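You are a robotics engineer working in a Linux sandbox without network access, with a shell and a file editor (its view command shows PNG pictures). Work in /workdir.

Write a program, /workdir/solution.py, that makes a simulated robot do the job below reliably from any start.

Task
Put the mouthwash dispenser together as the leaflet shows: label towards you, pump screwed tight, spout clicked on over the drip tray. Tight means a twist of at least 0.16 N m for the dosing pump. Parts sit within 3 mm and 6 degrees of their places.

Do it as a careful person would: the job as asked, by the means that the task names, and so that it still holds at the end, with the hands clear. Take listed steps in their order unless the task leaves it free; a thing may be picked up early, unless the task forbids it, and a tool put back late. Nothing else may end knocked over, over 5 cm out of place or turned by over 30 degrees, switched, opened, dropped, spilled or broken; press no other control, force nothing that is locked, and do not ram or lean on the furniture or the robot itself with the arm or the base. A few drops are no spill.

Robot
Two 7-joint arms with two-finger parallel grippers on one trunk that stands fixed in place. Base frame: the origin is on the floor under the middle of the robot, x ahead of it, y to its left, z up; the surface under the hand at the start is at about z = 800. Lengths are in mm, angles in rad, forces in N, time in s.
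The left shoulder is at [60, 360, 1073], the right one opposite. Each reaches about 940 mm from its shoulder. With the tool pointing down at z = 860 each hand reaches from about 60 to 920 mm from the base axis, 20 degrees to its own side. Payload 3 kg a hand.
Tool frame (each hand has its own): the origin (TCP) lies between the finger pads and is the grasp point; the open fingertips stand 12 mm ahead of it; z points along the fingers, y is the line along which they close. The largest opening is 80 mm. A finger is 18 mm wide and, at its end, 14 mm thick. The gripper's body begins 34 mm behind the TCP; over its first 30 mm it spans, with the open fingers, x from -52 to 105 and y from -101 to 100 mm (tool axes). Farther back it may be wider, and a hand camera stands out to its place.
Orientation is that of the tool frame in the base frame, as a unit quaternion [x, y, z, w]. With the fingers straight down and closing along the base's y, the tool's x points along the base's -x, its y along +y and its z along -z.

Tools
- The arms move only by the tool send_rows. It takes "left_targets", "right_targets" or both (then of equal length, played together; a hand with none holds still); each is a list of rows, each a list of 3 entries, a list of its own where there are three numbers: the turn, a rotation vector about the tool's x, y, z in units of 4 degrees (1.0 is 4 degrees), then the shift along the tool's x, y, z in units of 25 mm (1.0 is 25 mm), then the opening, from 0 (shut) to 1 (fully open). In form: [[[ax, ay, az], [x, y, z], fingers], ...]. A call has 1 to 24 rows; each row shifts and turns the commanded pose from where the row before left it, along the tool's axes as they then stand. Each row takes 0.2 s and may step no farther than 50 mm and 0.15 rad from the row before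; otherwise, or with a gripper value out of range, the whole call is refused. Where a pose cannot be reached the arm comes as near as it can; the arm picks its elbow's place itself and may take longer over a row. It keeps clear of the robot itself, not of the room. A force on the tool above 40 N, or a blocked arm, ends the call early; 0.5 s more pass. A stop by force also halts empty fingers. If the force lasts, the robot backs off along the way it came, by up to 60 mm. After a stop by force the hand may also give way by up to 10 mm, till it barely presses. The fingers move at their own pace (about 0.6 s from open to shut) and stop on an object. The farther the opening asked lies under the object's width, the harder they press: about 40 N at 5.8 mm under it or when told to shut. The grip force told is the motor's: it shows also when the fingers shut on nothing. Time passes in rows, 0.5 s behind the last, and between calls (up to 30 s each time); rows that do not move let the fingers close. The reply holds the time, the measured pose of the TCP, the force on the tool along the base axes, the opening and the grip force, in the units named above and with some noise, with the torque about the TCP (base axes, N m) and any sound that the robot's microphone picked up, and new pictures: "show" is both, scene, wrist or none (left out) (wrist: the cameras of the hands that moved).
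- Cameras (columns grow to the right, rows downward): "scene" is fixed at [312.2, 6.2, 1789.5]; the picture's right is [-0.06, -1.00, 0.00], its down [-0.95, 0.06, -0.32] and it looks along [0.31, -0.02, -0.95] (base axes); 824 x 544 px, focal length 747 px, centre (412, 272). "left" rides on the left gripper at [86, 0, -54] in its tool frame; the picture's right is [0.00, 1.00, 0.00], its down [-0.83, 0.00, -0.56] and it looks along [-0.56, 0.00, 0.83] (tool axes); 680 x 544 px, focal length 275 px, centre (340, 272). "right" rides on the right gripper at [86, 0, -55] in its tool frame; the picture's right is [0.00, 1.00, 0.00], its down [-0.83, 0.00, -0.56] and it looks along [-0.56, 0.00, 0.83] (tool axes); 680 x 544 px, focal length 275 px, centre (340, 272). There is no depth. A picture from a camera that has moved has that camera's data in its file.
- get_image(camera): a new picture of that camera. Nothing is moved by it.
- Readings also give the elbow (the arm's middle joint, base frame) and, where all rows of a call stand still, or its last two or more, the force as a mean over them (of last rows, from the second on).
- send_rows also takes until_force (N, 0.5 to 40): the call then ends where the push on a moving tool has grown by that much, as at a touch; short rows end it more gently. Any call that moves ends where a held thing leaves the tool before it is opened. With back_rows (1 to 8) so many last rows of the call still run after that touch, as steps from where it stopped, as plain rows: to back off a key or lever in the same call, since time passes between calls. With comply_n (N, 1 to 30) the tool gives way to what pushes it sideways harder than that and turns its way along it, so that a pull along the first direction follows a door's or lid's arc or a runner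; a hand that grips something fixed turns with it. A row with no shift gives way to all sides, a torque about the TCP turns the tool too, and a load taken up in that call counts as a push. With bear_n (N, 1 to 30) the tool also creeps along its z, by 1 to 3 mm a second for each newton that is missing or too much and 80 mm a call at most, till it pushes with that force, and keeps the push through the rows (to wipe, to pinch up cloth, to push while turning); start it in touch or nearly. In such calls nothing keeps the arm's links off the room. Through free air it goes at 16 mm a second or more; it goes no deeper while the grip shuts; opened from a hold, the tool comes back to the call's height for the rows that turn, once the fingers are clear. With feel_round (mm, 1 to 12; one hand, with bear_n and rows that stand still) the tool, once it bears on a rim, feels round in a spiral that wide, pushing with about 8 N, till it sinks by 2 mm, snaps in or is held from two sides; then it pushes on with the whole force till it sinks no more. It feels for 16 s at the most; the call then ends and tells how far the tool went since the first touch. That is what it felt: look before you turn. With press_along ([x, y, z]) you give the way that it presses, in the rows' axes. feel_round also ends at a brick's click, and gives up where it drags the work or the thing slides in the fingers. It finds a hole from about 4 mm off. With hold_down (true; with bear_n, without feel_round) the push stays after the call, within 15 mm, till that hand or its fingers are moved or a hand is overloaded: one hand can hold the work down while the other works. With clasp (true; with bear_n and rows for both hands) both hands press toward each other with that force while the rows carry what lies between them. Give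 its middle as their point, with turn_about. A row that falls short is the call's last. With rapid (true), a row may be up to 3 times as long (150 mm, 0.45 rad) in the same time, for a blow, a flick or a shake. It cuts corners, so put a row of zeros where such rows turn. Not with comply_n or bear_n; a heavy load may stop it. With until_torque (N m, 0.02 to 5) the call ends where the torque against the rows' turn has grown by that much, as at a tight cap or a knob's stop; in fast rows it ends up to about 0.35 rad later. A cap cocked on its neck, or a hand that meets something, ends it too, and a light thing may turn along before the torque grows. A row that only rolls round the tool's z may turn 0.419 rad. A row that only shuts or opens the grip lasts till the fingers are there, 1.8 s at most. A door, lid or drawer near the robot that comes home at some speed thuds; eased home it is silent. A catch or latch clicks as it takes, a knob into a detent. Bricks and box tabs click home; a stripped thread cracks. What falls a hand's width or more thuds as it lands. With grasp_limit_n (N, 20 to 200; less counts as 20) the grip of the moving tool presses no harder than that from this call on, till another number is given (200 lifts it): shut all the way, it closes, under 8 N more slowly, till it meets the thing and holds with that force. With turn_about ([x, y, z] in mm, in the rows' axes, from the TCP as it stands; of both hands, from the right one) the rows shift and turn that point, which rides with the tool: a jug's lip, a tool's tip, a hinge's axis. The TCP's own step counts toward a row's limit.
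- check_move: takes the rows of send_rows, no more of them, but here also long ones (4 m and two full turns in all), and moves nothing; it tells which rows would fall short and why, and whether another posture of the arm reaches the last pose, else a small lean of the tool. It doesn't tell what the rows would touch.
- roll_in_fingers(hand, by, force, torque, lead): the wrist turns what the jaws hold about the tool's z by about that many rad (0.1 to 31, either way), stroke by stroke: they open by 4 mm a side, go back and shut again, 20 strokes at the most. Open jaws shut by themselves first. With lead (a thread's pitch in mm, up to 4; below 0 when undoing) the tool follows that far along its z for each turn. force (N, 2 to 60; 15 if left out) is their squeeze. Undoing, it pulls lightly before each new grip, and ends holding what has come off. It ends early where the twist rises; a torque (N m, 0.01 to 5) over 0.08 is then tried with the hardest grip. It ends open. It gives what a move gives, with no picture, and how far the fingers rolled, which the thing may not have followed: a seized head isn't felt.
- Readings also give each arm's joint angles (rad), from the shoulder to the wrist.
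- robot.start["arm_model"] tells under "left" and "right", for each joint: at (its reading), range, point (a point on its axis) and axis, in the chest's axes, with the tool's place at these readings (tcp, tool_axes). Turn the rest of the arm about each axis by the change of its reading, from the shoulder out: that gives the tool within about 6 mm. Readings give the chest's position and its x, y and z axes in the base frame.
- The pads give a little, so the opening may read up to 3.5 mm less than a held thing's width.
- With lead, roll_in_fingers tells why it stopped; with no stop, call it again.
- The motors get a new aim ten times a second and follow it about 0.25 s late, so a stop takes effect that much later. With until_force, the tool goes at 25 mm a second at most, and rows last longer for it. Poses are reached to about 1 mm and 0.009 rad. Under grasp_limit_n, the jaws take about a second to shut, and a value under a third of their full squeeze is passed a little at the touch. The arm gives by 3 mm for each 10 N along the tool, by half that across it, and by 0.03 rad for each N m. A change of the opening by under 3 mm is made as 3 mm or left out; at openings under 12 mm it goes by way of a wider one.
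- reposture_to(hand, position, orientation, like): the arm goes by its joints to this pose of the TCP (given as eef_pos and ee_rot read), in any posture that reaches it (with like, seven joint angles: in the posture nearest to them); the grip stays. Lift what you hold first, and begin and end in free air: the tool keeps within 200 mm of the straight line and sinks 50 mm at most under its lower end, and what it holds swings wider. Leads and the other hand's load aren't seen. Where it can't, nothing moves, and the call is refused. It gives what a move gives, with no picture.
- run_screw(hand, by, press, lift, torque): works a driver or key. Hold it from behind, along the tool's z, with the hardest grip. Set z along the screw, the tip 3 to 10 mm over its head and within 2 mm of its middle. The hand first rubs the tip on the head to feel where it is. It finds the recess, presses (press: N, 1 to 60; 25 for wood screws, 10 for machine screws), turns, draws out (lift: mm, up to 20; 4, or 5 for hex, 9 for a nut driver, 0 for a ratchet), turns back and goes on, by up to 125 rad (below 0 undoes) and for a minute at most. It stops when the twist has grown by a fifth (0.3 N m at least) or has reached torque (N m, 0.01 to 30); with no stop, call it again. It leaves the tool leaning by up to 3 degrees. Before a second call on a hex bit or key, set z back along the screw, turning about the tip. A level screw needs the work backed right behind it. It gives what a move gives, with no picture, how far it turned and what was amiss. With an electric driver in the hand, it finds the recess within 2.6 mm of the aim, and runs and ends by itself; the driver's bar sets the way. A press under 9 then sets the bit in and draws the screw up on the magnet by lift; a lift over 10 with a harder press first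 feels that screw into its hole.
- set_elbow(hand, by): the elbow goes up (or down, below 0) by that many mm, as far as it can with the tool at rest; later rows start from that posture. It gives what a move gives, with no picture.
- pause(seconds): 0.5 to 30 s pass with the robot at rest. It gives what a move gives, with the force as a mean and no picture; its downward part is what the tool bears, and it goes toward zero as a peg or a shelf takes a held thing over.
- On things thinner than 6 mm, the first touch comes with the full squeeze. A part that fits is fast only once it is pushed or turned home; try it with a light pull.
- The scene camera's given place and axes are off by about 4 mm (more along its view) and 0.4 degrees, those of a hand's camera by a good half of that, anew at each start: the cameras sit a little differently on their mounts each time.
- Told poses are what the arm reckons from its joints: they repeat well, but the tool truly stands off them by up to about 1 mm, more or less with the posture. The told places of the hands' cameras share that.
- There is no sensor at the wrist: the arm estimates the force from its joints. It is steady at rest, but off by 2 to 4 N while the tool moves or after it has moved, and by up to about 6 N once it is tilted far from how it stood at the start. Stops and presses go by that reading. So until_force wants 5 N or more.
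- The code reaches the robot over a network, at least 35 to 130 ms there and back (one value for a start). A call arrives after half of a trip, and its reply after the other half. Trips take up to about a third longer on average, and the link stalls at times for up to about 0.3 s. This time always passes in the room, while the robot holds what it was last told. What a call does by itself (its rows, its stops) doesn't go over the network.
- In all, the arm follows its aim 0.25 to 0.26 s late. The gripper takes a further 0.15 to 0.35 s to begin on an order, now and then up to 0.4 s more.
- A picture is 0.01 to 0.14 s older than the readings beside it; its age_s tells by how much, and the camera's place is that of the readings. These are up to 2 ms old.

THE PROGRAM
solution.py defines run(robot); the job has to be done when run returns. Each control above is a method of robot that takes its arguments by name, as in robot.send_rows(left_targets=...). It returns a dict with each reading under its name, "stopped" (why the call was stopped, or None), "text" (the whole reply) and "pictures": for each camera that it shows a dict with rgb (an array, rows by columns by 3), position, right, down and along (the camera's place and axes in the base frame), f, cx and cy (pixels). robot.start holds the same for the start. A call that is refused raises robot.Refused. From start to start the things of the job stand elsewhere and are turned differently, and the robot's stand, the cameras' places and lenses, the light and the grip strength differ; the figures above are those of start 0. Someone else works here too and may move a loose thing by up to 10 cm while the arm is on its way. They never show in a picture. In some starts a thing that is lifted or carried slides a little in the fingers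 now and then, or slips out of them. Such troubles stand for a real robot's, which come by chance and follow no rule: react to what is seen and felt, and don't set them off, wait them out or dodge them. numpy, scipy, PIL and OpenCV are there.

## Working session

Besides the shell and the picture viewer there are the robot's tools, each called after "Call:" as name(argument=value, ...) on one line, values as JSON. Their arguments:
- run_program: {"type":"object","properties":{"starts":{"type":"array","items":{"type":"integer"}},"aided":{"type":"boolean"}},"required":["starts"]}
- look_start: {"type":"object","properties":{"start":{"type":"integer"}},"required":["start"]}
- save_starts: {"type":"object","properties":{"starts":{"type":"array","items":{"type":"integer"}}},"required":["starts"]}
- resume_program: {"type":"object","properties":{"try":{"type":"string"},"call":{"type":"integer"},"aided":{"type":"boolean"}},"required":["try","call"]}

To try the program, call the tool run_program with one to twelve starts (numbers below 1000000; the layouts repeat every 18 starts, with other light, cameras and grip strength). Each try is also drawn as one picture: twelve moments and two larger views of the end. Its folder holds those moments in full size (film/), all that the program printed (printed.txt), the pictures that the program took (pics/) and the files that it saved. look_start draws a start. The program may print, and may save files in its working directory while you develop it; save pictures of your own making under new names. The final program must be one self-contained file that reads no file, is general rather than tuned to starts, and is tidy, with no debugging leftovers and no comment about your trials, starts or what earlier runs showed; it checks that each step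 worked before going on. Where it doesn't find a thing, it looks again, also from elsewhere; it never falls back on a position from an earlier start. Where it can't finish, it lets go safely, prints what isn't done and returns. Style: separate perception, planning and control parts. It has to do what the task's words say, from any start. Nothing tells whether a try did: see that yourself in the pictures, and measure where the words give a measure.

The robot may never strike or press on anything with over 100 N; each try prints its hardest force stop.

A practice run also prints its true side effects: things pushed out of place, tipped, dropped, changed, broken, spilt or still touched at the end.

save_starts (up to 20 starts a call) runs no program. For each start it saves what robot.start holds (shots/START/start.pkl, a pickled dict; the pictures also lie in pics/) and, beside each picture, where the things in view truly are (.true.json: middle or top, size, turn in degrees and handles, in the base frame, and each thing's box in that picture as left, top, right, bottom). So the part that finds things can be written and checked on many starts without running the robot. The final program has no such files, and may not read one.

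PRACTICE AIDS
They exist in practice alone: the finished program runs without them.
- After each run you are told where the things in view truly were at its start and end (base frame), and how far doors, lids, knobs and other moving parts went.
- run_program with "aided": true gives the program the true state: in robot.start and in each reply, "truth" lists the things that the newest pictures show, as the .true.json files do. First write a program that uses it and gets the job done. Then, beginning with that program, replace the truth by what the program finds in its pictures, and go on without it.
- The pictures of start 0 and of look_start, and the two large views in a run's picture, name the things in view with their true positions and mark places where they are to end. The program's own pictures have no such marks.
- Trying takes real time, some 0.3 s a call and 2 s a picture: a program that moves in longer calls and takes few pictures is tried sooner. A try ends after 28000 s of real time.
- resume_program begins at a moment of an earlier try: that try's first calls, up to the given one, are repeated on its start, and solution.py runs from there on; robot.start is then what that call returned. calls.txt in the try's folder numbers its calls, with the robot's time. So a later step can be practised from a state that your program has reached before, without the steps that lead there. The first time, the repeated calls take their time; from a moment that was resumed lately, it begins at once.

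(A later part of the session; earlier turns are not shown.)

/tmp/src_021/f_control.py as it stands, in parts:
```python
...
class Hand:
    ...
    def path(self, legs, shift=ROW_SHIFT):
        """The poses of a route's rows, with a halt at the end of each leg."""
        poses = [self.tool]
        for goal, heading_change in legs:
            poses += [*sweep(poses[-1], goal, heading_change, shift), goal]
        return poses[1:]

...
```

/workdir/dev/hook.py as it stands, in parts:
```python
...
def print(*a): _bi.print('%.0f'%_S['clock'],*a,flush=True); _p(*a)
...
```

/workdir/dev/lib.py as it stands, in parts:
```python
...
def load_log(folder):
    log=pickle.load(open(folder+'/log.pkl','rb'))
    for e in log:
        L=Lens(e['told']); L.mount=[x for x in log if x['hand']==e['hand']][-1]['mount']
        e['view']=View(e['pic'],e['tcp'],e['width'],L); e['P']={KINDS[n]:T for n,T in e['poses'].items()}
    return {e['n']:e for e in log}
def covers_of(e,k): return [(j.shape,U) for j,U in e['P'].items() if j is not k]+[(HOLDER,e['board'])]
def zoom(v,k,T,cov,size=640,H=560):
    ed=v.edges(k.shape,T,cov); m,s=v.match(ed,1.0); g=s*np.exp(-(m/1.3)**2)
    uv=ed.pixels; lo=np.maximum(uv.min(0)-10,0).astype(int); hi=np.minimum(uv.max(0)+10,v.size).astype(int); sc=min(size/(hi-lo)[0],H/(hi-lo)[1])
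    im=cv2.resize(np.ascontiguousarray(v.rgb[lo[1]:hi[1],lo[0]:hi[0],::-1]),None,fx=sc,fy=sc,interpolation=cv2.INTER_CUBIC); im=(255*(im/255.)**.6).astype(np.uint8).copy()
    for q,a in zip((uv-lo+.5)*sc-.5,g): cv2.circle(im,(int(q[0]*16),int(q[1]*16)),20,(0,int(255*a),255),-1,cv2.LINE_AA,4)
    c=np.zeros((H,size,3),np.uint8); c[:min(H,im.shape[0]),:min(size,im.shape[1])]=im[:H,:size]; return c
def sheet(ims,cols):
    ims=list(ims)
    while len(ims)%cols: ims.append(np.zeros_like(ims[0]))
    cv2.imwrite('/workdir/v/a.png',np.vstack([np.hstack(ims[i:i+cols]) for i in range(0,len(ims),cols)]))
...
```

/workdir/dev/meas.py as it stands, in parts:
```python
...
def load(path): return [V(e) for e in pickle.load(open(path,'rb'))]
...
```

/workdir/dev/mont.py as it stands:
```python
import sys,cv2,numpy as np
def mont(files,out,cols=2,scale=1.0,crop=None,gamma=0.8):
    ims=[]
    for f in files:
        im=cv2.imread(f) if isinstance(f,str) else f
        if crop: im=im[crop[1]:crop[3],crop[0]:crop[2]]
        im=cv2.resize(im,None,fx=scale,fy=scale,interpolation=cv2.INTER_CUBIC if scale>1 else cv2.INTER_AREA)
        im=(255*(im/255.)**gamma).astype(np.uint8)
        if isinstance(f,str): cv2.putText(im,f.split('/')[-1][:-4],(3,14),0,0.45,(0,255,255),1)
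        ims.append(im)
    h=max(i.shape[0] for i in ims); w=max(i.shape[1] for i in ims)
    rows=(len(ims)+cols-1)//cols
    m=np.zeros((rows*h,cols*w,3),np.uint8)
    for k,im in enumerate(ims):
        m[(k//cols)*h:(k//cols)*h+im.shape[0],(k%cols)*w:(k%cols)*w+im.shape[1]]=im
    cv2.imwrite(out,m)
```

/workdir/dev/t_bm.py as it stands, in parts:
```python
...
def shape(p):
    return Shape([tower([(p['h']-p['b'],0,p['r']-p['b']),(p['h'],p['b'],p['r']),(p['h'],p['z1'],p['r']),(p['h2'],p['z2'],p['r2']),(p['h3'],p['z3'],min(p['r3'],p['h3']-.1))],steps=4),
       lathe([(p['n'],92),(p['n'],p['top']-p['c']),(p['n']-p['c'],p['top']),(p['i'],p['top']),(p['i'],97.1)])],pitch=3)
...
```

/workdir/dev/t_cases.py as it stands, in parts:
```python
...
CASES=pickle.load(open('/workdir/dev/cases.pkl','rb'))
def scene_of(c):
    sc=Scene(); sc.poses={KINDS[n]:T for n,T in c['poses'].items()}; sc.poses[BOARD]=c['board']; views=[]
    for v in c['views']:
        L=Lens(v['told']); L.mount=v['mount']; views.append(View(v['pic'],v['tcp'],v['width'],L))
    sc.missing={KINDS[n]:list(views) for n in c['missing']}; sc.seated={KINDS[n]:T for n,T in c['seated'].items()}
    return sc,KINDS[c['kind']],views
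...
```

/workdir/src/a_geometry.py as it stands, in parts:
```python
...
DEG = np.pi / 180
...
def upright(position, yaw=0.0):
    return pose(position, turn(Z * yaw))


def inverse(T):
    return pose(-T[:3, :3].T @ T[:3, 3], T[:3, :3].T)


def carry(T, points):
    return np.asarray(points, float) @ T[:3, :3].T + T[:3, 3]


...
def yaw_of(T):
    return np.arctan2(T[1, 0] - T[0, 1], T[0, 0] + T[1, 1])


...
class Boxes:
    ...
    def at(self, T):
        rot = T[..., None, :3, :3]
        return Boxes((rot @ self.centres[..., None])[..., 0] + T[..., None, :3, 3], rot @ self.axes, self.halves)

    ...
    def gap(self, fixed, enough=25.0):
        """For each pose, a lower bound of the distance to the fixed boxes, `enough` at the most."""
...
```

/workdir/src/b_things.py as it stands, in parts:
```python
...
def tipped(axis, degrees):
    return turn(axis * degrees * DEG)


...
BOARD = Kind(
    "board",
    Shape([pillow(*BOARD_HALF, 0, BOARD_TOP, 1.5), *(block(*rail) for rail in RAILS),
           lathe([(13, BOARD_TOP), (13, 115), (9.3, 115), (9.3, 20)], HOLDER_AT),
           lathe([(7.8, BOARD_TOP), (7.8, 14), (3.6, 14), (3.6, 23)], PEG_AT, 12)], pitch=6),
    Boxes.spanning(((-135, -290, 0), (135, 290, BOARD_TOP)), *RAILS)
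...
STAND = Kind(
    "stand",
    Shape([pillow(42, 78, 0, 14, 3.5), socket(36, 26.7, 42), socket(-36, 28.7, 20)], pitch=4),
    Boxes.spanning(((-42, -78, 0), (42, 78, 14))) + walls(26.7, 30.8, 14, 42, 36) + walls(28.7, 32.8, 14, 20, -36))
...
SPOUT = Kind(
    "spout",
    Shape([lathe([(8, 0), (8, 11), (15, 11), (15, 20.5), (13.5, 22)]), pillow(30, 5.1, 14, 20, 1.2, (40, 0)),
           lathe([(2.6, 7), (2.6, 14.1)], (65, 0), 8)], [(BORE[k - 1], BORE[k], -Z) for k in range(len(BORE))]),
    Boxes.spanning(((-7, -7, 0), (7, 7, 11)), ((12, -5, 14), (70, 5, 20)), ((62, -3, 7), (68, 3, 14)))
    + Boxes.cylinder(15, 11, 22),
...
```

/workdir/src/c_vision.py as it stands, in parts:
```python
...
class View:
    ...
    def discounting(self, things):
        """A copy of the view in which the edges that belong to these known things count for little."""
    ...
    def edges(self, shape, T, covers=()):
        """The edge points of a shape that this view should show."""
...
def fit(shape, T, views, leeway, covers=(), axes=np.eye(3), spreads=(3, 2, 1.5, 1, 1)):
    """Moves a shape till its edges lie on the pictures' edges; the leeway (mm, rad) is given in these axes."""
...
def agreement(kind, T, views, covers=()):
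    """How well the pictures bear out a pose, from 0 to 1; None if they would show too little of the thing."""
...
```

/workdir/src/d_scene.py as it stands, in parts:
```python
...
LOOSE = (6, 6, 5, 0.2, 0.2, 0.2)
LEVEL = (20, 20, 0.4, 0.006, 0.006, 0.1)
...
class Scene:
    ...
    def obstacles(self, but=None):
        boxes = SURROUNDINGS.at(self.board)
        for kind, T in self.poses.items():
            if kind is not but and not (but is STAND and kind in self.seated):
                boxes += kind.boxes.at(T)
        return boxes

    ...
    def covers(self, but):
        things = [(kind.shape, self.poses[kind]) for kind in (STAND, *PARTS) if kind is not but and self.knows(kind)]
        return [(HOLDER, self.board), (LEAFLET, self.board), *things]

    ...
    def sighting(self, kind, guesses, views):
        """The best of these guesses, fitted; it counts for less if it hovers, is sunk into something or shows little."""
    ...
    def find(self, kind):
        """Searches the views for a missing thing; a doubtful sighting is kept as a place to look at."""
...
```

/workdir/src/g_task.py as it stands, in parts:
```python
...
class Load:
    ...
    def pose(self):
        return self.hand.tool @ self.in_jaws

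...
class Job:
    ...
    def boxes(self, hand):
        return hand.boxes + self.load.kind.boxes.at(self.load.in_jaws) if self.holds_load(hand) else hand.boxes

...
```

```bash
cd /workdir; t(){ awk -v a=$2 -v b=$3 '$1>=a && $1<=b' runs/022_start$1/trace.txt | grep -v "off seat" | cut -c1-260; }; echo 73; t 73 591 1000; echo; echo 78; t 78 876 1200
```

```text
73
  591 Setback: the spout slipped out of the jaws.
  599   look 62 l [ 632.6  -62.9 1082.5] head 65 lean 10 | spout? 0.10 [-117.7   -5.2  131.7]
  604   look 63 l [ 605.5  -94.5 1086.4] head 0 lean 10 | spout? 0.11 [-117.7   -5.2  131.7]
  610   look 64 l [ 618.4 -106.1 1086.2] head -80 lean 0 | spout? 0.11 [-117.7   -5.2  131.7]
  610   find spout True [735.5 -88.  817.1] tilt 60 38s -0.05 0.14 0.33 0.33 0.36 0.33 0.14 0.15 0.19 0.75 0.76
  610 TAKE spout
  610    plan spout 4 holds; rp 4.6(4.6 w9), rp 4.6(4.6 w9), rp 4.6(4.6 w9), rp 10.6(10.5 w9)
  650   look 65 r [747.  -76.4 892.3] head 13 lean 8 | stand 0.49 [-0.   0.4  0.1], spout 0.79 [ 0.5  0.7 -0.8]
  652   look 66 r [743.6 -80.4 854.8] head 13 lean 8 | stand 0.51 [-0.   0.4  0.1], spout 0.79 [ 0.5  0.7 -0.7]
  659    jaws 0 -> 10.3
  661   look 67 r [742.3 -81.4 842.2] head 13 lean 7 | stand 0.43 [-0.   0.4  0.1], spout 0.74 [ 1.   0.5 -1.1]
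  661    plan spout 1 holds; rp 0.1(0.0 w10), rp 0.1(0.0 w10), rp 0.1(0.0 w10)
  670 SET DOWN spout [573.2 115.  816.1]
  672   look 68 r [603.2  93.1 840.1] head -60 lean 8 | spout 0.77 [ 1.1 -0.3 -1.1]
  675    stop: the force on the tool changed by as much as w  [602.5  93.3 822.7] F [1.1 0.1 0.6] w 6.8
  676    jaws 17 -> 16.9
  679   look 69 r [606.1  85.4 882.2] head -60 lean 8 | spout 0.74 [-0.3 -0.4  0.6]
  679 TAKE spout
  679    plan spout 31 holds; rH 28.1(5.4 w6), rH 29.0(5.4 w6), lH 29.6(5.0 w22), lH 30.8(8.9 w22)
  690   look 70 r [611.8  85.9 893.2] head 121 lean 10 | stand 0.51 [-0.   0.4  0.1], spout 0.67 [-0.  -0.2  0.6]
  693   look 71 r [605.6  91.6 853.7] head 121 lean 10 | spout 0.63 [ 0.1 -0.2  0.4]
  700    jaws 0 -> 7.0
  702   look 72 r [604.2  92.1 841.9] head 122 lean 9 | spout 0.73 [ 2.1 -1.5  1.3]
  702    plan spout 1 holds; 
  702   look 73 r [604.2  92.1 841.9] head 122 lean 9 | spout 0.73 [ 2.1 -1.5  1.3]
  702 PUT ASIDE
  714    stop: the force on the tool changed by as much as w  [ 432.9 -219.   818.3] F [ 0.3 -0.3  0.8] w 7.0
  716    stop: the force on the tool changed by as much as w  [ 432.6 -219.3  817.9] F [ 1.  -0.4  1.1] w 7.0
  716    jaws 17 -> 16.9
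  718 Setback: the spout couldn't be brought to its seat with that grip.
  723   look 74 r [ 433.4 -180.9  943.1] head 80 lean 10 | spout? 0.62 [ 1.8 -0.1  5.2]
  729   look 75 r [ 443.  -220.2  948.6] head 0 lean 0 | spout? 0.51 [ 1.8 -0.1  5.2]
  734   look 76 r [ 430.1 -236.7  948. ] head -80 lean 0 | spout? 0.61 [ 1.8 -0.1  5.2]
  734   find spout True [ 426.3 -219.9  811.5] tilt 89 24s 0.00 0.49 0.51 0.46 0.36 0.51 0.26 0.73 0.73
  734 TAKE spout
  734    plan spout 46 holds; rH 27.9(5.2 w6), lH 28.2(6.3 w22), rH 28.5(5.2 w6), rH 28.8(5.2 w6)
  770   look 77 r [ 438.8 -230.9  885.3] head 122 lean 9 | tray 0.62, spout 0.64 [1.4 0.1 0.4]
  773   look 78 r [ 436.  -225.5  845.7] head 122 lean 9 | spout 0.72 [ 2.3 -2.2  2. ]
  780    jaws 0 -> 6.8
  782   look 79 r [ 438.4 -222.9  834.4] head 123 lean 8 | spout 0.69 [ 3.6 -3.6  3.1]
  782    plan spout 1 holds; rH 24.7(0.0 w7), rH 25.2(0.0 w7), rH 27.5(0.0 w7)
  789    stop: the held thing left the tool; the commanded p  [536.2  25.4 908.8] F [1.5 0.6 0.6] w 0.0
  789 Setback: the right hand was stopped: stopped in row 17 (right hand): the held thing left the tool; the commanded pose is now the measured one.
  790    jaws 0 -> 0.0
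  793 Setback: the spout slipped out of the jaws.
  800   look 80 r [533.9  38.6 949.8] head 80 lean 0 | stand 0.60 [0.6 0.3 0.1], bottle 0.67, pump 0.28, spout? 0.10 [ -7.2 -21.8  -0.5]
  805   look 81 r [525.2  22.5 950.4] head 0 lean 10 | spout? 0.11 [ -7.2 -21.8  -0.5]
  811   look 82 r [539.2 -17.1 945.1] head -80 lean 10 | bottle 0.65, pump 0.69, spout? 0.12 [ -7.2 -21.8  -0.5]
  811   find spout True [539.3  43.9 818.4] tilt 60 26s 0.00 0.42 0.39 0.35 0.39 0.51 0.14 0.28 0.75 0.76
  811 TAKE spout
  811    plan spout 8 holds; lp 4.3(4.2 w9), rp 4.3(4.2 w9), lp 4.3(4.2 w9), rp 4.3(4.2 w9)
  851   look 83 l [536.4  52.3 894.4] head 171 lean 8 | stand 0.75 [ 0.3  0.3 -0.1], bottle 0.75, spout 0.76 [0.4 0.  0.3]
  854   look 84 l [540.7  49.9 855.6] head 171 lean 7 | stand 0.63 [ 0.3  0.3 -0.1], spout 0.76 [ 0.5 -0.2  0.3]
  859    jaws 0 -> 7.0
  861   look 85 l [544.3  48.4 843.4] head 171 lean 8 | stand 0.56 [ 0.3  0.3 -0.1], spout 0.60 [-7.5  2.  -6.8]
  861    plan spout 1 holds; lp 0.3(0.0 w7), lp 0.3(0.0 w7), lp 0.3(0.0 w7)
  870 SET DOWN spout [ 397.4 -229.   807.1]
  871   look 86 l [ 435.2 -214.5  837.1] head 179 lean 17 | spout 0.62 [ -8.    3.3 -34. ]
  879    jaws 17 -> 16.9
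  882   look 87 l [ 452.5 -203.3  896.9] head -179 lean 8 | spout? 0.23 [-25.6  -3.   -6.2]
  892   look 88 r [ 430.8 -181.2  931.9] head 80 lean 10 | spout? 0.15 [-25.6  -3.   -6.2]
  898   look 89 r [ 442.1 -218.9  937.4] head 0 lean 0 | spout? 0.13 [-25.6  -3.   -6.2]
  902   look 90 r [ 428.3 -236.6  936.2] head -80 lean 0 | spout? 0.21 [-25.6  -3.   -6.2]
  902   find spout True [ 452.4 -216.3  812.5] tilt 91 32s 0.00 0.48 0.46 0.08 0.48 0.50 0.05 0.72 0.72
  902 TAKE spout
  902    plan spout 59 holds; rH 24.9(4.7 w6), rH 25.1(4.7 w6), lH 25.6(5.5 w6), rH 25.6(5.5 w6)
  942   look 91 r [ 483.  -214.1  885.5] head 172 lean 5 | stand 0.50 [ 0.4  0.4 -0. ], tray 0.51, grate 0.26, spout 0.70 [1.4 0.8 1.5]
  945   look 92 r [ 478.8 -213.   845.3] head 172 lean 6 | stand 0.41 [ 0.4  0.4 -0. ], tray 0.56, spout 0.69 [1.4 0.6 1.5]
  952    jaws 0 -> 6.8
  954   look 93 r [ 475.4 -214.   833.6] head 172 lean 6 | stand 0.57 [ 0.4  0.4 -0. ], spout 0.67 [1.  0.  1.8]
  954    plan spout 1 holds; rH 20.2(0.0 w7), rH 21.2(0.0 w7), rH 22.1(0.0 w7), rH 22.2(0.0 w7)
  961 HAND OVER spout [543.6  22.8 907.5] head 166 lean 30 [495.8  38.1 910. ] head -33 lean 74
  962   look 94 r [543.6  22.7 907.7] head 166 lean 30 | stand 0.70 [ 0.4  0.4 -0. ], bottle 0.59, spout 0.65 [ 0.4 -1.1  0.8]
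  972    jaws 0 -> 29.0
  974    jaws 17 -> 16.7
  977   look 95 l [495.9  37.6 910.1] head -33 lean 74 | spout 0.68 [-0.4 -0.2 -1.3]
  977    plan spout 1 holds; lS 0.6(0.0 w29)
  988 SEAT spout
  988   look 96 l [599.7 -73.6 987.3] head -127 lean 25 | stand 0.78 [-0.5  0.4 -0.1], grate 0.67, bottle 0.77, pump 0.60, spout 0.71 [ 0.8 -0.1 -0.9]
  993    stop: the force on the tool changed by as much as w  [600.3 -73.6 968.4] F [1.3 0.3 2.4] w 28.8

78
  876 Setback: the spout slipped out of the jaws.
  881   look 81 r [ 516.5 -163.4  982.7] head 80 lean 0 | spout? 0.24 [-40.3 -13.6  30.2]
  887   look 82 r [ 504.8 -177.8  982.9] head 0 lean 10 | spout? 0.16 [-40.3 -13.6  30.2]
  893   look 83 r [ 518.3 -216.5  978.2] head -80 lean 10 | grate 0.85, spout? 0.15 [-40.3 -13.6  30.2]
  893   find spout True [ 553.4 -163.4  817.3] tilt 63 26s -0.15 0.40 0.53 0.41 0.55 0.55 0.11 -0.04 0.73 0.73
  893 TAKE spout
  893    plan spout 8 holds; lp 5.1(5.0 w9), lp 5.1(5.0 w9), lp 5.1(5.0 w9), rp 5.1(5.0 w9)
  933   look 84 l [ 563.  -170.9  893.7] head 27 lean 9 | stand 0.83 [ 0.   0.2 -0.3], tray 0.74, grate 0.87, bottle 0.61, spout 0.75 [ 0.4  0.4 -0.7]
  937   look 85 l [ 556.9 -171.1  854.4] head 28 lean 8 | stand 0.87 [ 0.1  0.1 -0.4], tray 0.72, grate 0.89, spout 0.77 [ 0.6 -0.  -0.6]
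  944    jaws 0 -> 6.9
  946   look 86 l [ 554.9 -170.3  842.1] head 28 lean 8 | stand 0.82 [ 0.1  0.3 -0.2], tray 0.71, grate 0.92, spout 0.72 [-1.7 -1.1  3.7]
  946    plan spout 1 holds; 
  946   look 87 l [ 554.9 -170.3  842.1] head 28 lean 8 | stand 0.82 [ 0.1  0.3 -0.2], tray 0.71, grate 0.92, spout 0.72 [-1.7 -1.1  3.7]
  946 PUT ASIDE
  959    stop: the force on the tool changed by as much as w  [ 376.4 -175.6  817.6] F [ 0.9 -1.3  1.7] w 6.9
  960    stop: the force on the tool changed by as much as w  [ 376.  -175.5  817.3] F [ 0.4 -0.4  0.8] w 6.9
  962    jaws 17 -> 16.8
  964 Setback: the spout couldn't be brought to its seat with that grip.
  973   look 88 r [ 383.1 -131.6  946.6] head 80 lean 10 | spout? 0.52 [ 1.1 -0.3  6. ]
  979   look 89 r [ 390.6 -170.2  951. ] head 0 lean 0 | spout? 0.49 [ 1.1 -0.3  6. ]
  983   look 90 r [ 380.9 -183.8  950.9] head -65 lean 0 | spout? 0.40 [ 1.1 -0.3  6. ]
  983   find spout True [ 373.8 -168.9  810.9] tilt 90 24s 0.00 0.57 0.57 0.02 0.46 0.45 0.28 0.73 0.73
  983 TAKE spout
  983    plan spout 34 holds; lH 27.9(6.0 w22), rH 28.2(6.0 w22), lH 29.6(6.0 w22), lH 29.7(5.1 w22)
 1020   look 91 l [ 438.8 -131.7  874.4] head 29 lean 37 | spout 0.74 [-0.  -0.  -0.1]
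 1023   look 92 l [ 418.4 -143.9  845.1] head 29 lean 37 | spout 0.74 [ 0.3 -0.2 -0.1]
 1029    jaws 0 -> 22.1
 1032   look 93 l [ 414.1 -146.6  838.4] head 29 lean 37 | spout 0.73 [ 0.6  0.1 -0.8]
 1032    plan spout 1 holds; lH 22.0(0.0 w22), lH 23.7(0.0 w22), lH 24.7(0.0 w22), lH 25.4(0.0 w22)
 1036 HAND OVER spout [469.4 -53.9 908.4] head 18 lean 54 [473. -65. 911.] head 101 lean 60
 1037   look 94 l [469.4 -54.  908.2] head 18 lean 53 | stand 0.74 [ 0.2 -0.3 -0.1], tray 0.63, grate 0.76, bottle 0.54, spout 0.76 [ 1.2 -0.2  0.3]
 1049    jaws 0 -> 28.7
 1050    jaws 32 -> 32.0
 1053   look 95 r [472.8 -65.5 910.4] head 100 lean 60 | stand 0.66 [ 0.  -0.3 -0.2], tray 0.64, grate 0.32, bottle 0.68, pump 0.58, spout 0.72 [ 1.6 -2.3 -1.5]
 1053    plan spout 1 holds; rS 0.6(0.0 w29)
 1062 SEAT spout
 1062   look 96 r [549.1 -23.6 988.5] head 125 lean 24 | stand 0.72 [ 0.3  0.1 -0.2], tray 0.45, grate 0.91, bottle 0.77, pump 0.56, spout 0.73 [ 2.2 -0.8  0.9]
 1068   look 97 r [548.7 -23.9 988.6] head 122 lean 24 | stand 0.74 [ 0.3  0.1 -0.2], tray 0.46, grate 0.91, bottle 0.75, pump 0.52, spout 0.72 [ 2.5 -1.3  0.3]
 1073   look 98 r [549.5 -23.3 987.8] head 123 lean 24 | stand 0.76 [ 0.3  0.  -0.2], tray 0.45, grate 0.90, bottle 0.75, pump 0.54, spout 0.73 [ 2.6 -0.6  0.4]
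 1080    stop: the force on the tool changed by as much as w  [549.4 -23.3 971.2] F [ 0.4 -1.9 -2.3] w 28.7
 1081    stop: the force on the tool changed by as much as w  [549.4 -23.2 971.1] F [ 0.7 -1.7 -2.2] w 28.7
 1087    stop:  snap [550.2 -23.4 968.4] F [-2.2 -2.  15.2] w 28.7
 1089    jaws 39 -> 38.6
 1092   look 99 r [ 561.   -44.5 1024.6] head 122 lean 23 | tray 0.52, grate 0.84, bottle 0.73, pump 0.49, spout 0.85 [-0.4  1.2 -0.5]
 1092 INSPECT
 1099   look 100 r [ 553.3  -44.3 1022.5] head 80 lean 0 | pump 0.60, spout 0.73
 1105   look 101 r [ 542.6  -60.9 1023. ] head -0 lean 10 | bottle 0.71, pump 0.64, spout 0.81
 1112   look 102 r [ 555.9  -97.1 1018.7] head -80 lean 10 | bottle 0.76, pump 0.86, spout 0.78
 1117 The dispenser is put together.
 1117 real 2999 s
```

```bash
cd /workdir; t(){ awk -v a=$2 -v b=$3 '$1>=a && $1<=b' runs/022_start$1/trace.txt | grep -v "off seat" | cut -c1-260; }; echo 81; t 81 257 380; t 81 520 640; t 81 960 1100; echo; echo 74; t 74 640 760; echo 82; t 82 400 432
```

```text
81
  257 Setback: the grate slipped out of the jaws.
  264   look 25 l [650.6   3.9 989.5] head 80 lean 10 | grate? 0.15 [34.3 48.8 46. ]
  269   look 26 l [634.5 -33.9 994.2] head 0 lean 10 | grate? 0.14 [34.3 48.8 46. ]
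  275   look 27 l [644.5 -47.8 994. ] head -80 lean 0 | stand 0.79 [-0.7  0.3 -0.7], tray 0.84, grate? 0.14 [34.3 48.8 46. ]
  275   find grate True [613.6 -76.1 828.7] tilt 24 8s 0.41 0.79 0.36
  275 TAKE grate
  275    plan grate 18 holds; lS 5.3(4.3 w24), lS 5.3(4.3 w24), rS 5.3(4.3 w24), lS 5.3(4.5 w24)
  287   look 28 l [613.7 -77.4 916.1] head -135 lean 11 | stand 0.85 [-0.7  0.3 -0.7], tray 0.80, grate 0.84 [ 4.7  5.8 17.6]
  291   look 29 l [607.3 -82.1 877.3] head -136 lean 11 | stand 0.80 [-0.7  0.3 -0.7], pump 0.75 [-0.7  0.7 -1.4], tray 0.76, grate 0.76 [ 4.6  5.7 17.4]
  297    jaws 0 -> 0.0
  299    jaws 34 -> 34.1
  300 Setback: the jaws missed the grate.
  310   look 30 l [631.3 -42.6 959.6] head 65 lean 10 | grate? 0.75 [ 4.6  5.7 17.4]
  316   look 31 l [604.  -77.1 965.8] head 0 lean 10 | grate? 0.74 [ 4.6  5.7 17.4]
  321   look 32 l [615.1 -91.2 965.5] head -80 lean 0 | stand 0.79 [-0.6  0.4 -0.8], tray 0.83, grate? 0.85 [ 4.6  5.7 17.4]
  321   find grate True [613.7 -76.3 828.2] tilt 24 9s 0.37 0.78 0.17
  321 TAKE grate
  321    plan grate 18 holds; lS 5.3(4.3 w24), rS 5.3(4.3 w24), lS 5.3(4.5 w24), rS 5.3(4.5 w24)
  336   look 33 l [613.  -76.6 916.1] head 44 lean 12 | tray 0.68, grate 0.77 [ 4.6  6.  17.2]
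  339   look 34 l [608.  -81.8 875.6] head 45 lean 11 | pump 0.67 [-0.8  1.1 -1.6], tray 0.71, grate 0.70 [ 4.5  5.8 17.1]
  346    jaws 0 -> 0.0
  347    jaws 34 -> 34.1
  349 Setback: the jaws missed the grate.
  353   look 35 l [629.4 -41.9 960.4] head 65 lean 10 | grate? 0.75 [ 4.5  5.8 17.1]
  358   look 36 l [605.  -77.1 966. ] head -0 lean 10 | grate? 0.74 [ 4.5  5.8 17.1]
  364   look 37 l [614.7 -91.4 965.4] head -80 lean 0 | stand 0.79 [-0.6  0.2 -1.2], tray 0.83, grate? 0.78 [ 4.5  5.8 17.1]
  364   find grate True [607.9 -81.5 811.1] tilt 156 9s 0.38 0.77 0.88
  364 TAKE grate
  364    plan grate 21 holds; lH 23.4(4.6 w49), lH 23.4(4.6 w49), rH 23.4(4.6 w49), lH 23.4(4.7 w49)
  377   look 38 l [596.8 -92.2 902.2] head -136 lean 6 | stand 0.78 [-0.7  0.5 -1.2], tray 0.81, grate 0.95 [-0.9  0.6 -0.3]
  380   look 39 l [600.1 -89.4 862.2] head -136 lean 6 | stand 0.79 [-0.7  0.5 -1.2], pump 0.77 [-0.6  1.  -1.4], tray 0.79, grate 0.92 [-0.8  0.5 -0.4]
  528   look 52 l [589.2 136.1 991.3] head -92 lean 20 | bottle 0.83 [0.  0.4 0.8]
  538   look 53 r [588.1  -0.  983.7] head 88 lean 30 | tray 0.48, grate 0.74
  538 TAKE bottle
  538    plan bottle 95 holds; lH 21.6(3.6 w52), lH 21.6(3.6 w52), lH 21.6(3.6 w52), lH 21.6(3.6 w52)
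  549   look 54 l [610.7  70.2 952.3] head -1 lean 4 | stand 0.68 [ 0.2 -0.  -0.2], tray 0.49, grate 0.88, bottle 0.81 [ 0.5  0.2 -0.9]
  552   look 55 l [612.3  73.9 912.4] head -1 lean 3 | stand 0.68 [ 0.2 -0.  -0.2], tray 0.67, grate 0.91, bottle 0.80 [ 0.3  0.3 -0.3]
  560    jaws 0 -> 51.5
  562   look 56 l [612.2  74.7 901.7] head -1 lean 3 | stand 0.67 [ 0.2 -0.  -0.2], tray 0.71, grate 0.88, bottle 0.85 [ 0.9 -0.4 -0. ]
  562    plan bottle 1 holds; lH 18.0(0.0 w52), lH 18.0(0.0 w52), lH 18.0(0.0 w52), lH 18.2(0.0 w52)
  569 HAND OVER bottle [584.7 -78.  893.9] head 57 lean 76 [ 556.2 -122.9  924.5] head 61 lean 58
  570   look 57 l [584.7 -78.  894. ] head 57 lean 76 | bottle 0.84 [0.4 0.5 0.1]
  580    jaws 0 -> 51.0
  581    jaws 62 -> 61.6
  584   look 58 r [ 555.9 -123.9  924.3] head 61 lean 58 | pump 0.12 [-0.5  0.4 -0.9], bottle 0.68 [ 0.6 -0.1 -0.2]
  584    plan bottle 1 holds; rS 0.0(0.0 w51)
  589    not reachable right right hand would fall short: row 15, 16, 17, 18, 19, 20, 21 (row 15: joint 1 at its end (1 is at the shoulder); short by 4.0 mm and 0.035 rad; another posture of the arm reaches the last pose)
  589    not reachable right right hand would fall short: row 12, 13, 14, 15, 16, 17, 18, 19, 20 (row 12: joint 1 at its end (1 is at the shoulder); short by 6.0 mm and 0.035 rad; another posture of the arm reaches the last pose)
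  589    not reachable right right hand would fall short: row 14, 15, 16, 17, 18 (row 14: joint 1 at its end (1 is at the shoulder); short by 4.0 mm and 0.035 rad; another posture of the arm reaches the last pose)
  589   look 59 r [ 555.9 -123.9  924.3] head 61 lean 58 | pump 0.12 [-0.5  0.4 -0.9], bottle 0.68 [ 0.6 -0.1 -0.2]
  589 PUT ASIDE
  598    stop: the force on the tool changed by as much as w  [474.7 -70.3 884. ] F [-0.9  1.   0.9] w 51.0
  599    stop: the force on the tool changed by as much as w  [474.8 -70.1 884. ] F [-0.8  1.3  0.3] w 51.0
  600    jaws 61 -> 60.9
  602 Setback: the bottle couldn't be brought to its seat with that grip.
  605   look 60 r [479.  -51.8 991.3] head 80 lean 0 | bottle? 0.68 [-0.1 -1.   0.3]
  610   look 61 r [470.  -70.7 992.2] head 0 lean 10 | bottle? 0.65 [-0.1 -1.   0.3]
  616   look 62 r [ 481.4 -111.6  986.5] head -80 lean 10 | bottle? 0.61 [-0.1 -1.   0.3]
  616   find bottle True [475.2 -69.4 854.4] tilt 1 4s 0.01 0.74 0.24
  616 TAKE bottle
  616    plan bottle 110 holds; lS 0.0(0.0 w52), rS 0.0(0.0 w52), lS 0.4(0.2 w52), rS 0.4(0.2 w52)
  630   look 63 l [477.  -69.6 951.7] head -119 lean 0 | bottle 0.84 [-0.1 -0.2 -1.4]
  632   look 64 l [474.7 -69.5 911.8] head -119 lean 0 | stand 0.52 [ 0.2 -0.  -0.2], bottle 0.87 [ 0.3  0.5 -0.1]
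  639    jaws 0 -> 51.0
  964   look 96 l [715.2 213.5 892.8] head -120 lean 2 | spout 0.82 [ 0.2  0.1 -0.7]
  967   look 97 l [713.5 212.9 852.7] head -120 lean 1 | spout 0.76 [ 0.   0.  -0.6]
  974    jaws 0 -> 9.0
  976   look 98 l [713.9 212.4 840.5] head -120 lean 1 | spout 0.67 [-0.9  0.2 -0.2]
  976    plan spout 1 holds; lH 18.0(0.0 w9), lH 18.4(0.0 w9), lH 18.7(0.0 w9), lH 18.7(0.0 w9)
  987 HAND OVER spout [558.   41.2 979.4] head 74 lean 88 [581.4  38.8 940. ] head -47 lean 92
  987   look 99 l [558.   41.3 979.6] head 74 lean 88 | spout 0.65 [-0.2 -1.2  0.1]
  999    jaws 0 -> 28.6
 1000    jaws 19 -> 18.9
 1002   look 100 r [580.6  38.9 939.5] head -48 lean 92 | stand 0.39 [-0.2 -0.2 -0.2], pump 0.48, spout 0.72 [ 0.2 -1.2 -0.4]
 1002    plan spout 1 holds; rS 0.0(0.0 w29)
 1008    not reachable right right hand would fall short: row 19, 20, 21, 22, 23, 24 (row 19: joint 1 at its end (1 is at the shoulder); short by 5.0 mm and 0.209 rad; another posture of the arm reaches the last pose)
 1008    not reachable right right hand would fall short: row 20, 21, 22, 23, 24 (row 20: joint 1 at its end (1 is at the shoulder); short by 5.0 mm and 0.175 rad; another posture of the arm reaches the last pose)
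 1008    not reachable right right hand would fall short: row 21, 22, 23, 24 (row 21: joint 1 at its end (1 is at the shoulder); short by 58.0 mm and 0.0 rad; another posture of the arm reaches the last pose)
 1008   look 101 r [580.6  38.9 939.5] head -48 lean 92 | stand 0.39 [-0.2 -0.2 -0.2], pump 0.48, spout 0.72 [ 0.2 -1.2 -0.4]
 1008 PUT ASIDE
 1018    stop: the force on the tool changed by as much as w  [492.8 -90.2 817.6] F [-0.2  1.   0.1] w 28.6
 1019    stop: the force on the tool changed by as much as w  [493.6 -90.  817.6] F [-0.4  1.  -0.5] w 28.6
 1020    jaws 39 -> 38.5
 1022 Setback: the spout couldn't be brought to its seat with that grip.
 1030   look 102 r [479.8 -50.9 945.3] head 80 lean 0 | spout? 0.48 [ 1.9 -0.8  1.6]
 1035   look 103 r [469.6 -71.9 946.6] head -0 lean 10 | spout? 0.47 [ 1.9 -0.8  1.6]
 1040   look 104 r [ 481.4 -111.   939.9] head -80 lean 10 | spout? 0.54 [ 1.9 -0.8  1.6]
 1040   find spout True [472.6 -69.6 807.6] tilt 9 9s 0.00 0.73 0.73
 1040 TAKE spout
 1040    plan spout 241 holds; lS 0.5(0.3 w30), rS 0.8(0.3 w30), lS 0.9(0.9 w30), lS 1.0(0.9 w30)
 1062   look 105 l [499.8 -88.4 887.2] head 132 lean 7 | spout 0.85 [-1.7  0.8 -0.9]
 1065   look 106 l [492.9 -89.9 848.6] head 133 lean 6 | spout 0.80 [-1.5  1.  -0.8]
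 1072    jaws 0 -> 28.6
 1074   look 107 l [491.7 -88.5 836.6] head 133 lean 6 | spout 0.79 [-1.8  0.9 -0.2]
 1074    plan spout 1 holds; lS 0.2(0.0 w29)
 1080 SEAT spout
 1081   look 108 l [649.7  77.  985.4] head -90 lean 13 | bottle 0.83, pump 0.72, spout 0.74 [-0.3 -0.7 -0.4]
 1086    stop: the force on the tool changed by as much as w  [650.3  75.8 974.2] F [-0.4  0.6  0.9] w 28.6
 1087    stop: the force on the tool changed by as much as w  [649.6  76.2 966.9] F [ 0.  -0.6  1.8] w 28.6
 1094    stop:  snap [650.7  75.3 965.5] F [-2.5  0.3 22.1] w 28.6
 1097    jaws 39 -> 38.5
 1100   look 109 l [ 649.9   89.3 1027.6] head -89 lean 13 | bottle 0.89, pump 0.51, spout 0.83 [-0.2 -1.9 -1.1]
 1100 INSPECT

74
  643    jaws 0 -> 28.9
  646   look 62 r [ 836.7 -265.1  848.9] head -69 lean 16 | spout 0.70 [ 0.8 -1.1 -1.6]
  646    plan spout 1 holds; rS 0.5(0.0 w29)
  652 SEAT spout
  652   look 63 r [699.6  25.6 990.4] head -71 lean 1 | bottle 0.54, pump 0.44, spout 0.65 [ 1.  -0.5 -1.5]
  657   look 64 r [700.1  26.5 988.8] head -71 lean 1 | bottle 0.54, pump 0.53, spout 0.66 [ 0.5 -0.7 -2. ]
  663    stop: the force on the tool changed by as much as w  [699.6  27.1 976.3] F [-1.4 -0.4 -0.8] w 28.9
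  665    stop: the force on the tool changed by as much as w  [699.6  27.8 969.9] F [ 1.  -0.8  1.8] w 28.9
  676    stop:  snap [700.9  27.3 968.2] F [-1.2 -4.2 21.6] w 28.9
  678    jaws 39 -> 38.9
  681   look 65 r [ 699.3   28.6 1028.6] head -71 lean 1 | pump 0.55, spout 0.75 [ 2.1 -3.8 -3.9]
  681 Setback: the spout doesn't sit right.
  681 CLICK
  691   look 66 l [ 701.3   25.1 1029.5] head -90 lean 2 | bottle 0.74, pump 0.43, spout 0.84 [-0.1 -2.6 -1.5]
  694   look 67 l [700.   24.8 992.7] head -91 lean 1 | bottle 0.71, pump 0.45, spout 0.76 [-0.1 -2.8 -1.2]
  701    jaws 0 -> 29.2
  704    jaws 39 -> 39.2
  706   look 68 l [ 698.7   23.3 1023.5] head -90 lean 0 | bottle 0.81, pump 0.53, spout 0.84 [ 0.4 -2.  -0.7]
  706 INSPECT
  716   look 69 l [ 708.1   29.3 1019.3] head 80 lean 10 | bottle 0.74, pump 0.65, spout 0.80
  723   look 70 l [ 693.9  -11.8 1024.8] head 0 lean 10 | bottle 0.61, pump 0.51, spout 0.81
  729   look 71 l [ 702.   -27.7 1023.9] head -80 lean 0 | bottle 0.72, pump 0.40, spout 0.77
  735 The dispenser is put together.
  735 real 1858 s
82
  400    stop: the force on the tool changed by as much as w  [720.6  51.5 872.7] F [ 1.  -1.2  0.9] w 1.7
  401    stop: the force on the tool changed by as much as w  [720.8  51.3 872.6] F [ 1.7 -1.2  1.3] w 1.7
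  406    stop: it sank and bears again, or is held from two   [720.   53.1 865.8] F [ 1.6 -0.3  1.9] w 1.7
  406    feel_round [720.   53.1 865.8]
  407    stop: the force on the tool changed by as much as w  [720.6  53.2 865.8] F [ 1.5 -0.1  0.9] w 1.7
  408    jaws 12 -> 11.8
  410   look 44 l [721.6  52.5 925.3] head -91 lean 1 | stand 0.69 [-0.6 -0.   0.1], bottle 0.89 [-0.7 -0.2 -0.6], tray 0.69, grate 0.84 [-0.5  0.3  1.7]
  410 TAKE bottle
  410    plan bottle 23 holds; lS 0.4(0.2 w52), lS 0.4(0.2 w52), lS 1.7(1.7 w52), lS 1.7(1.7 w52)
  415   look 45 l [812.8 152.5 958.8] head -145 lean 15 | bottle 0.76 [-0.4 -0.1 -0.7]
  417   look 46 l [822.2 158.1 919.5] head -145 lean 15 | bottle 0.75 [-0.4 -0.2 -0.7]
  424    jaws 0 -> 51.1
  427 Setback: the left hand fell short by 9 mm.
  428   look 47 l [829.1 163.3 917.6] head -144 lean 16 | bottle 0.75 [ 0.6 -0.3  0.1]
  428    plan bottle 1 holds; lS 0.2(0.0 w26)
  428 INJECTED drop of bottle at [728.  132.  977.2]
```

```bash
cd /workdir; export OMP_NUM_THREADS=1; ls runs/022_start73 | grep -v dbg; tail -5 runs/022_start73/printed.txt; cat > dev/t_yaw.py <<'E'
from lib import *
for f in sorted(glob.glob('/workdir/runs/02[0-9]_start*')):
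    if not os.path.exists(f+'/log.pkl'): continue
    log=load_log(f)
    if not log: continue
    es=[log[n] for n in sorted(log)[-3:]]; e=es[-1]
    if 'spout' not in e.get('seated',{}): continue
    tr={}
    for x in log.values(): tr.update(x['truth'])
    views=[x['view'] for x in es]; cov=covers_of(e,SPOUT)
    T=fit(SPOUT.shape,e['P'][SPOUT],views,(2,2,1,0.01,0.01,0.1),cov)
    S=fit(STAND.shape,e['P'][STAND],views,LEVEL,covers_of(e,STAND))
    sp,st,pu=tr['pump spout'],tr['dispenser stand'],tr['dosing pump']
    ax=np.array(sp['centre'])-st['centre']
    print(f[-11:],'truth spout',sp['yaw'],'stand',st['yaw'],'bottle',tr['square mouthwash bottle']['yaw'],'rel',ax,'| est single %.1f multi %.1f stand %.1f / %.1f'%(yaw_of(e['P'][SPOUT])/DEG,yaw_of(T)/DEG,yaw_of(e['P'][STAND])/DEG,yaw_of(S)/DEG), 'off',carry(inverse(e['P'][STAND]),carry(T,SPOUT.shape.middle)))
E
python dev/t_yaw.py 2>&1 | tail -30; (cd dev; python mkcases.py)
```

```text
calls.txt
film
film.png
log.pkl
pics
printed.txt
solution.py
trace.txt
789 Setback: the right hand was stopped: stopped in row 17 (right hand): the held thing left the tool; the commanded pose is now the measured one.
793 Setback: the spout slipped out of the jaws.
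961 HAND OVER spout [543.6  22.8 907.5] head 166 lean 30 [495.8  38.1 910. ] head -33 lean 74
1036 The dispenser is put together.
1036 real 2456 s
021_start62 truth spout -90.0 stand -90.0 bottle -89.0 rel [  0.   9. 129.] | est single -90.9 multi -90.9 stand -0.2 / -0.1 off [ -0.3   9.1 150.5]
021_start64 truth spout -91.0 stand -90.0 bottle -89.0 rel [ -1.   9. 129.] | est single -90.1 multi -91.2 stand 0.1 / 0.1 off [ -1.1   8.9 150.2]
021_start65 truth spout -91.0 stand -90.0 bottle -89.0 rel [  0.   8. 129.] | est single -91.1 multi -90.6 stand -0.1 / -0.1 off [ -0.8   8.4 150.8]
021_start67 truth spout -90.0 stand -90.0 bottle -90.0 rel [  0.   9. 129.] | est single -90.8 multi -89.7 stand 0.2 / 0.2 off [  0.5   9.6 150.6]
021_start71 truth spout -90.0 stand -90.0 bottle -90.0 rel [  1.   9. 129.] | est single -91.1 multi -91.1 stand 0.1 / -0.0 off [  0.7   9.2 150. ]
022_start72 truth spout -90.0 stand -90.0 bottle -89.0 rel [  0.   8. 129.] | est single -90.5 multi -90.3 stand 0.1 / -0.0 off [ -0.6   8.2 150.2]
022_start73 truth spout -92.0 stand -90.0 bottle -90.0 rel [ -1.   9. 129.] | est single -91.2 multi -91.4 stand 0.1 / 0.1 off [ -1.2   8.8 150.2]
022_start74 truth spout -90.0 stand -90.0 bottle -89.0 rel [  0.   9. 129.] | est single -90.0 multi -89.9 stand 0.0 / -0.0 off [  0.2   9.4 150.6]
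Traceback (most recent call last):
  File "/workdir/dev/t_yaw.py", line 4, in <module>
    log=load_log(f)
  File "/workdir/dev/lib.py", line 40, in load_log
    log=pickle.load(open(folder+'/log.pkl','rb'))
EOFError: Ran out of inputTraceback (most recent call last):
  File "/workdir/dev/mkcases.py", line 5, in <module>
    log=pickle.load(open(f+'/log.pkl','rb'))
EOFError: Ran out of input
```

```bash
cd /workdir; export OMP_NUM_THREADS=1; ls -la runs/022_start75/log.pkl; rm runs/022_start75/log.pkl; python dev/t_yaw.py 2>&1 | tail -6; (cd dev; cp cases.pkl /tmp/cases_old.pkl; python mkcases.py; python - <<'E'
import pickle
for i,c in enumerate(pickle.load(open('cases.pkl','rb'))):
    if c['run'].startswith('022'): print(i,c['run'][-2:],c['kind'],c['n'][0],c['truth']['centre'],c['truth'].get('tilt'),end=' | ')
E
); df -h /workdir | tail -1
```

```text
-rw-r--r-- 1 agent agent 466065328 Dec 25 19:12 runs/022_start75/log.pkl
022_start74 truth spout -90.0 stand -90.0 bottle -89.0 rel [  0.   9. 129.] | est single -90.0 multi -89.9 stand 0.0 / -0.0 off [  0.2   9.4 150.6]
022_start76 truth spout -89.0 stand -90.0 bottle -90.0 rel [  0.   9. 129.] | est single -89.3 multi -89.2 stand 0.2 / 0.2 off [  0.4   8.7 149.6]
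022_start78 truth spout -94.0 stand -90.0 bottle -90.0 rel [ -1.   9. 129.] | est single -94.1 multi -93.7 stand -0.1 / -0.0 off [ -1.4   9.4 150.4]
022_start79 truth spout -90.0 stand -90.0 bottle -90.0 rel [  0.   9. 129.] | est single -89.6 multi -89.6 stand 0.2 / 0.2 off [  0.2   9.4 150.1]
022_start80 truth spout -90.0 stand -90.0 bottle -90.0 rel [  0.   8. 129.] | est single -90.0 multi -90.0 stand -0.0 / -0.1 off [  0.4   8.4 149.9]
022_start81 truth spout -90.0 stand -90.0 bottle -90.0 rel [  0.   9. 129.] | est single -89.8 multi -89.8 stand 0.1 / 0.1 off [ -0.    9.1 150.3]
114
55 72 tray 12 [602.0, 6.0, 838.0] 7 | 56 72 grate 23 [594.0, -90.0, 825.0] 9 | 57 72 grate 29 [598.0, -93.0, 825.0] 10 | 58 72 bottle 41 [632.0, 174.0, 865.0] 0 | 59 72 pump 52 [752.0, -137.0, 836.0] 104 | 60 72 pump 58 [611.0, -105.0, 822.0] 80 | 61 72 spout 74 [729.0, 213.0, 818.0] 7 | 62 73 tray 13 [600.0, -146.0, 834.0] 0 | 63 73 grate 19 [675.0, -178.0, 820.0] 0 | 64 73 grate 23 [693.0, -114.0, 820.0] 0 | 65 73 bottle 35 [550.0, 51.0, 835.0] 90 | 66 73 pump 54 [599.0, -74.0, 902.0] 0 | 67 73 spout 62 [735.0, -89.0, 818.0] 59 | 68 73 spout 74 [425.0, -220.0, 811.0] 90 | 69 73 spout 80 [539.0, 44.0, 818.0] 59 | 70 73 spout 87 [451.0, -217.0, 811.0] 90 | 71 74 tray 18 [700.0, -46.0, 834.0] 0 | 72 74 grate 24 [733.0, 89.0, 829.0] 17 | 73 74 pump 41 [781.0, -270.0, 822.0] 80 | 74 74 spout 57 [837.0, -283.0, 815.0] 15 | 75 76 tray 15 [685.0, 241.0, 818.0] 11 | 76 76 grate 27 [679.0, -259.0, 826.0] 12 | 77 76 bottle 38 [807.0, 52.0, 835.0] 90 | 78 76 pump 52 [615.0, -165.0, 822.0] 80 | 79 76 spout 67 [619.0, -237.0, 820.0] 179 | 80 77 tray 16 [635.0, 58.0, 830.0] 25 | 81 77 grate 27 [657.0, -44.0, 862.0] 0 | 82 77 grate 32 [654.0, -53.0, 862.0] 0 | 83 78 tray 13 [550.0, -96.0, 834.0] 0 |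 84 78 grate 19 [687.0, -196.0, 820.0] 0 | 85 78 bottle 30 [637.0, 25.0, 865.0] 0 | 86 78 pump 41 [309.0, -317.0, 813.0] 80 | 87 78 spout 75 [666.0, -303.0, 820.0] 90 | 88 78 spout 81 [553.0, -164.0, 818.0] 61 | 89 78 spout 88 [374.0, -169.0, 811.0] 90 | 90 79 tray 12 [700.0, -96.0, 834.0] 0 | 91 79 grate 18 [577.0, -213.0, 811.0] 0 | 92 79 bottle 30 [738.0, 85.0, 835.0] 90 | 93 79 pump 42 [539.0, 50.0, 813.0] 80 | 94 79 spout 57 [690.0, -279.0, 820.0] 179 | 95 80 grate 19 [697.0, -139.0, 825.0] 11 | 96 80 pump 37 [616.0, -100.0, 819.0] 74 | 97 80 spout 52 [768.0, 125.0, 820.0] 179 | 98 81 tray 19 [650.0, 5.0, 834.0] 0 | 99 81 grate 25 [609.0, -82.0, 811.0] 157 | 100 81 bottle 49 [590.0, 77.0, 858.0] 136 | 101 81 bottle 60 [475.0, -69.0, 856.0] 0 | 102 81 pump 71 [631.0, -118.0, 824.0] 78 | 103 81 spout 93 [705.0, 197.0, 820.0] 179 | 104 81 spout 102 [473.0, -69.0, 809.0] 7 | 105 82 tray 18 [705.0, 215.0, 820.0] 0 | 106 82 tray 24 [705.0, 219.0, 820.0] 0 | 107 82 grate 36 [622.0, 70.0, 820.0] 0 | 108 82 bottle 48 [825.0, 74.0, 835.0] 90 | 109 82 pump 61 [875.0, -106.0, 817.0] 88 | 110 83 tray 12 [592.0, -144.0, 830.0] 24 | 111 83 grate 28 [713.0, -118.0, 832.0] 95 | 112 83 bottle 42 [638.0, -74.0, 894.0] 14 | 113 83 pump 56 [829.0, -161.0, 819.0] 75 | /dev/vda        252G  7.4G   74G  10% /
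```

```bash
cd /workdir/dev; export OMP_NUM_THREADS=1; cat > t_twin.py <<'E'
from t_cases import *
ims=[]
for i in sys.argv[1:]:
    c=CASES[int(i)]; sc,k,views=scene_of(c); sc.find(k); T=sc.poses[k]
    print(i,c['truth'])
    views=[v.discounting([(BOARD.shape, sc.board), *sc.covers(k)]) for v in views]
    for name,tw in (('same',np.eye(4)),('flipX',pose((0,0,2.8),tipped(X,180))),('flipY',pose((-2,0,2.8),tipped(Y,180))),('turn',upright((-2,0,0),np.pi))):
        U=fit(k.shape,T@tw,views,LOOSE,sc.covers(k)); a=agreement(k,U,views,sc.covers(k)); L=np.mean([v.edges(k.shape,U,sc.covers(k)).spans.sum() for v in views])
        s=sc.sighting(k,[T@tw],views)
        print('  ',name,'%.2f len %.0f gap %.1f'%(a,L,k.boxes.at(U).gap(sc.obstacles(k))[0]),carry(U,k.shape.middle)-c['truth']['centre'],'| %.2f %.0f'%(s.agreement,s.weight),carry(s.pose,k.shape.middle)-c['truth']['centre'])
        if np.linalg.norm(carry(U,k.shape.middle)-c['truth']['centre'])<4: ims+=[zoom(v,k,U,sc.covers(k),400,360) for v in views[-3:]]
sheet(ims,3)
E
python t_twin.py 81 82 99
```

```text
81 {'name': 'drip grate', 'centre': [657.0, -44.0, 862.0], 'size': [49.0, 49.0, 22.0], 'yaw': -32.0, 'tilt': 0, 'foot_top_z': [851.0, 873.0]}
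   same 0.60 len 783 gap -2.0 [ -0.2  -0.4 -19.7] | 0.60 208 [ -0.2  -0.4 -19.7]
   flipX 0.60 len 894 gap -0.6 [-0.3 -0.3 -0.5] | 0.60 238 [-0.3 -0.3 -0.5]
   flipY 0.53 len 894 gap -1.0 [-0.5 -0.4 -0.6] | 0.60 238 [-0.3 -0.3 -0.5]
   turn 0.57 len 793 gap -1.8 [ -0.2  -0.5 -19.7] | 0.59 207 [ -0.2  -0.4 -19.7]
82 {'name': 'drip grate', 'centre': [654.0, -53.0, 862.0], 'size': [49.0, 49.0, 22.0], 'yaw': -18.0, 'tilt': 0, 'foot_top_z': [851.0, 873.0]}
   same 0.56 len 751 gap -0.1 [  0.5  -0.5 -19.3] | 0.56 170 [  0.5  -0.5 -19.3]
   flipX 0.56 len 855 gap -0.3 [ 0.5 -0.4 -0.1] | 0.56 201 [ 0.5 -0.4 -0.1]
   flipY 0.46 len 868 gap -0.3 [-0.  -2.2 -0.1] | 0.56 201 [ 0.5 -0.4 -0.1]
   turn 0.54 len 764 gap -2.1 [  0.5  -0.6 -19.3] | 0.56 169 [  0.5  -0.5 -19.3]
99 {'name': 'drip grate', 'centre': [609.0, -82.0, 811.0], 'size': [49.0, 49.0, 22.0], 'yaw': -46.0, 'tilt': 157, 'foot_top_z': [792.0, 831.0]}
   same 0.79 len 867 gap 0.7 [ 4.6  5.9 17.7] | 0.79 395 [ 4.6  5.9 17.7]
   flipX 0.87 len 802 gap 0.6 [-0.9  0.6  0.1] | 0.87 436 [-0.9  0.6  0.1]
   flipY 0.83 len 768 gap -11.7 [-0.9  0.6  0.1] | 0.87 435 [-0.9  0.6  0.1]
   turn 0.76 len 875 gap 0.7 [ 4.6  5.9 17.7] | 0.79 395 [ 4.6  5.9 17.7]
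```

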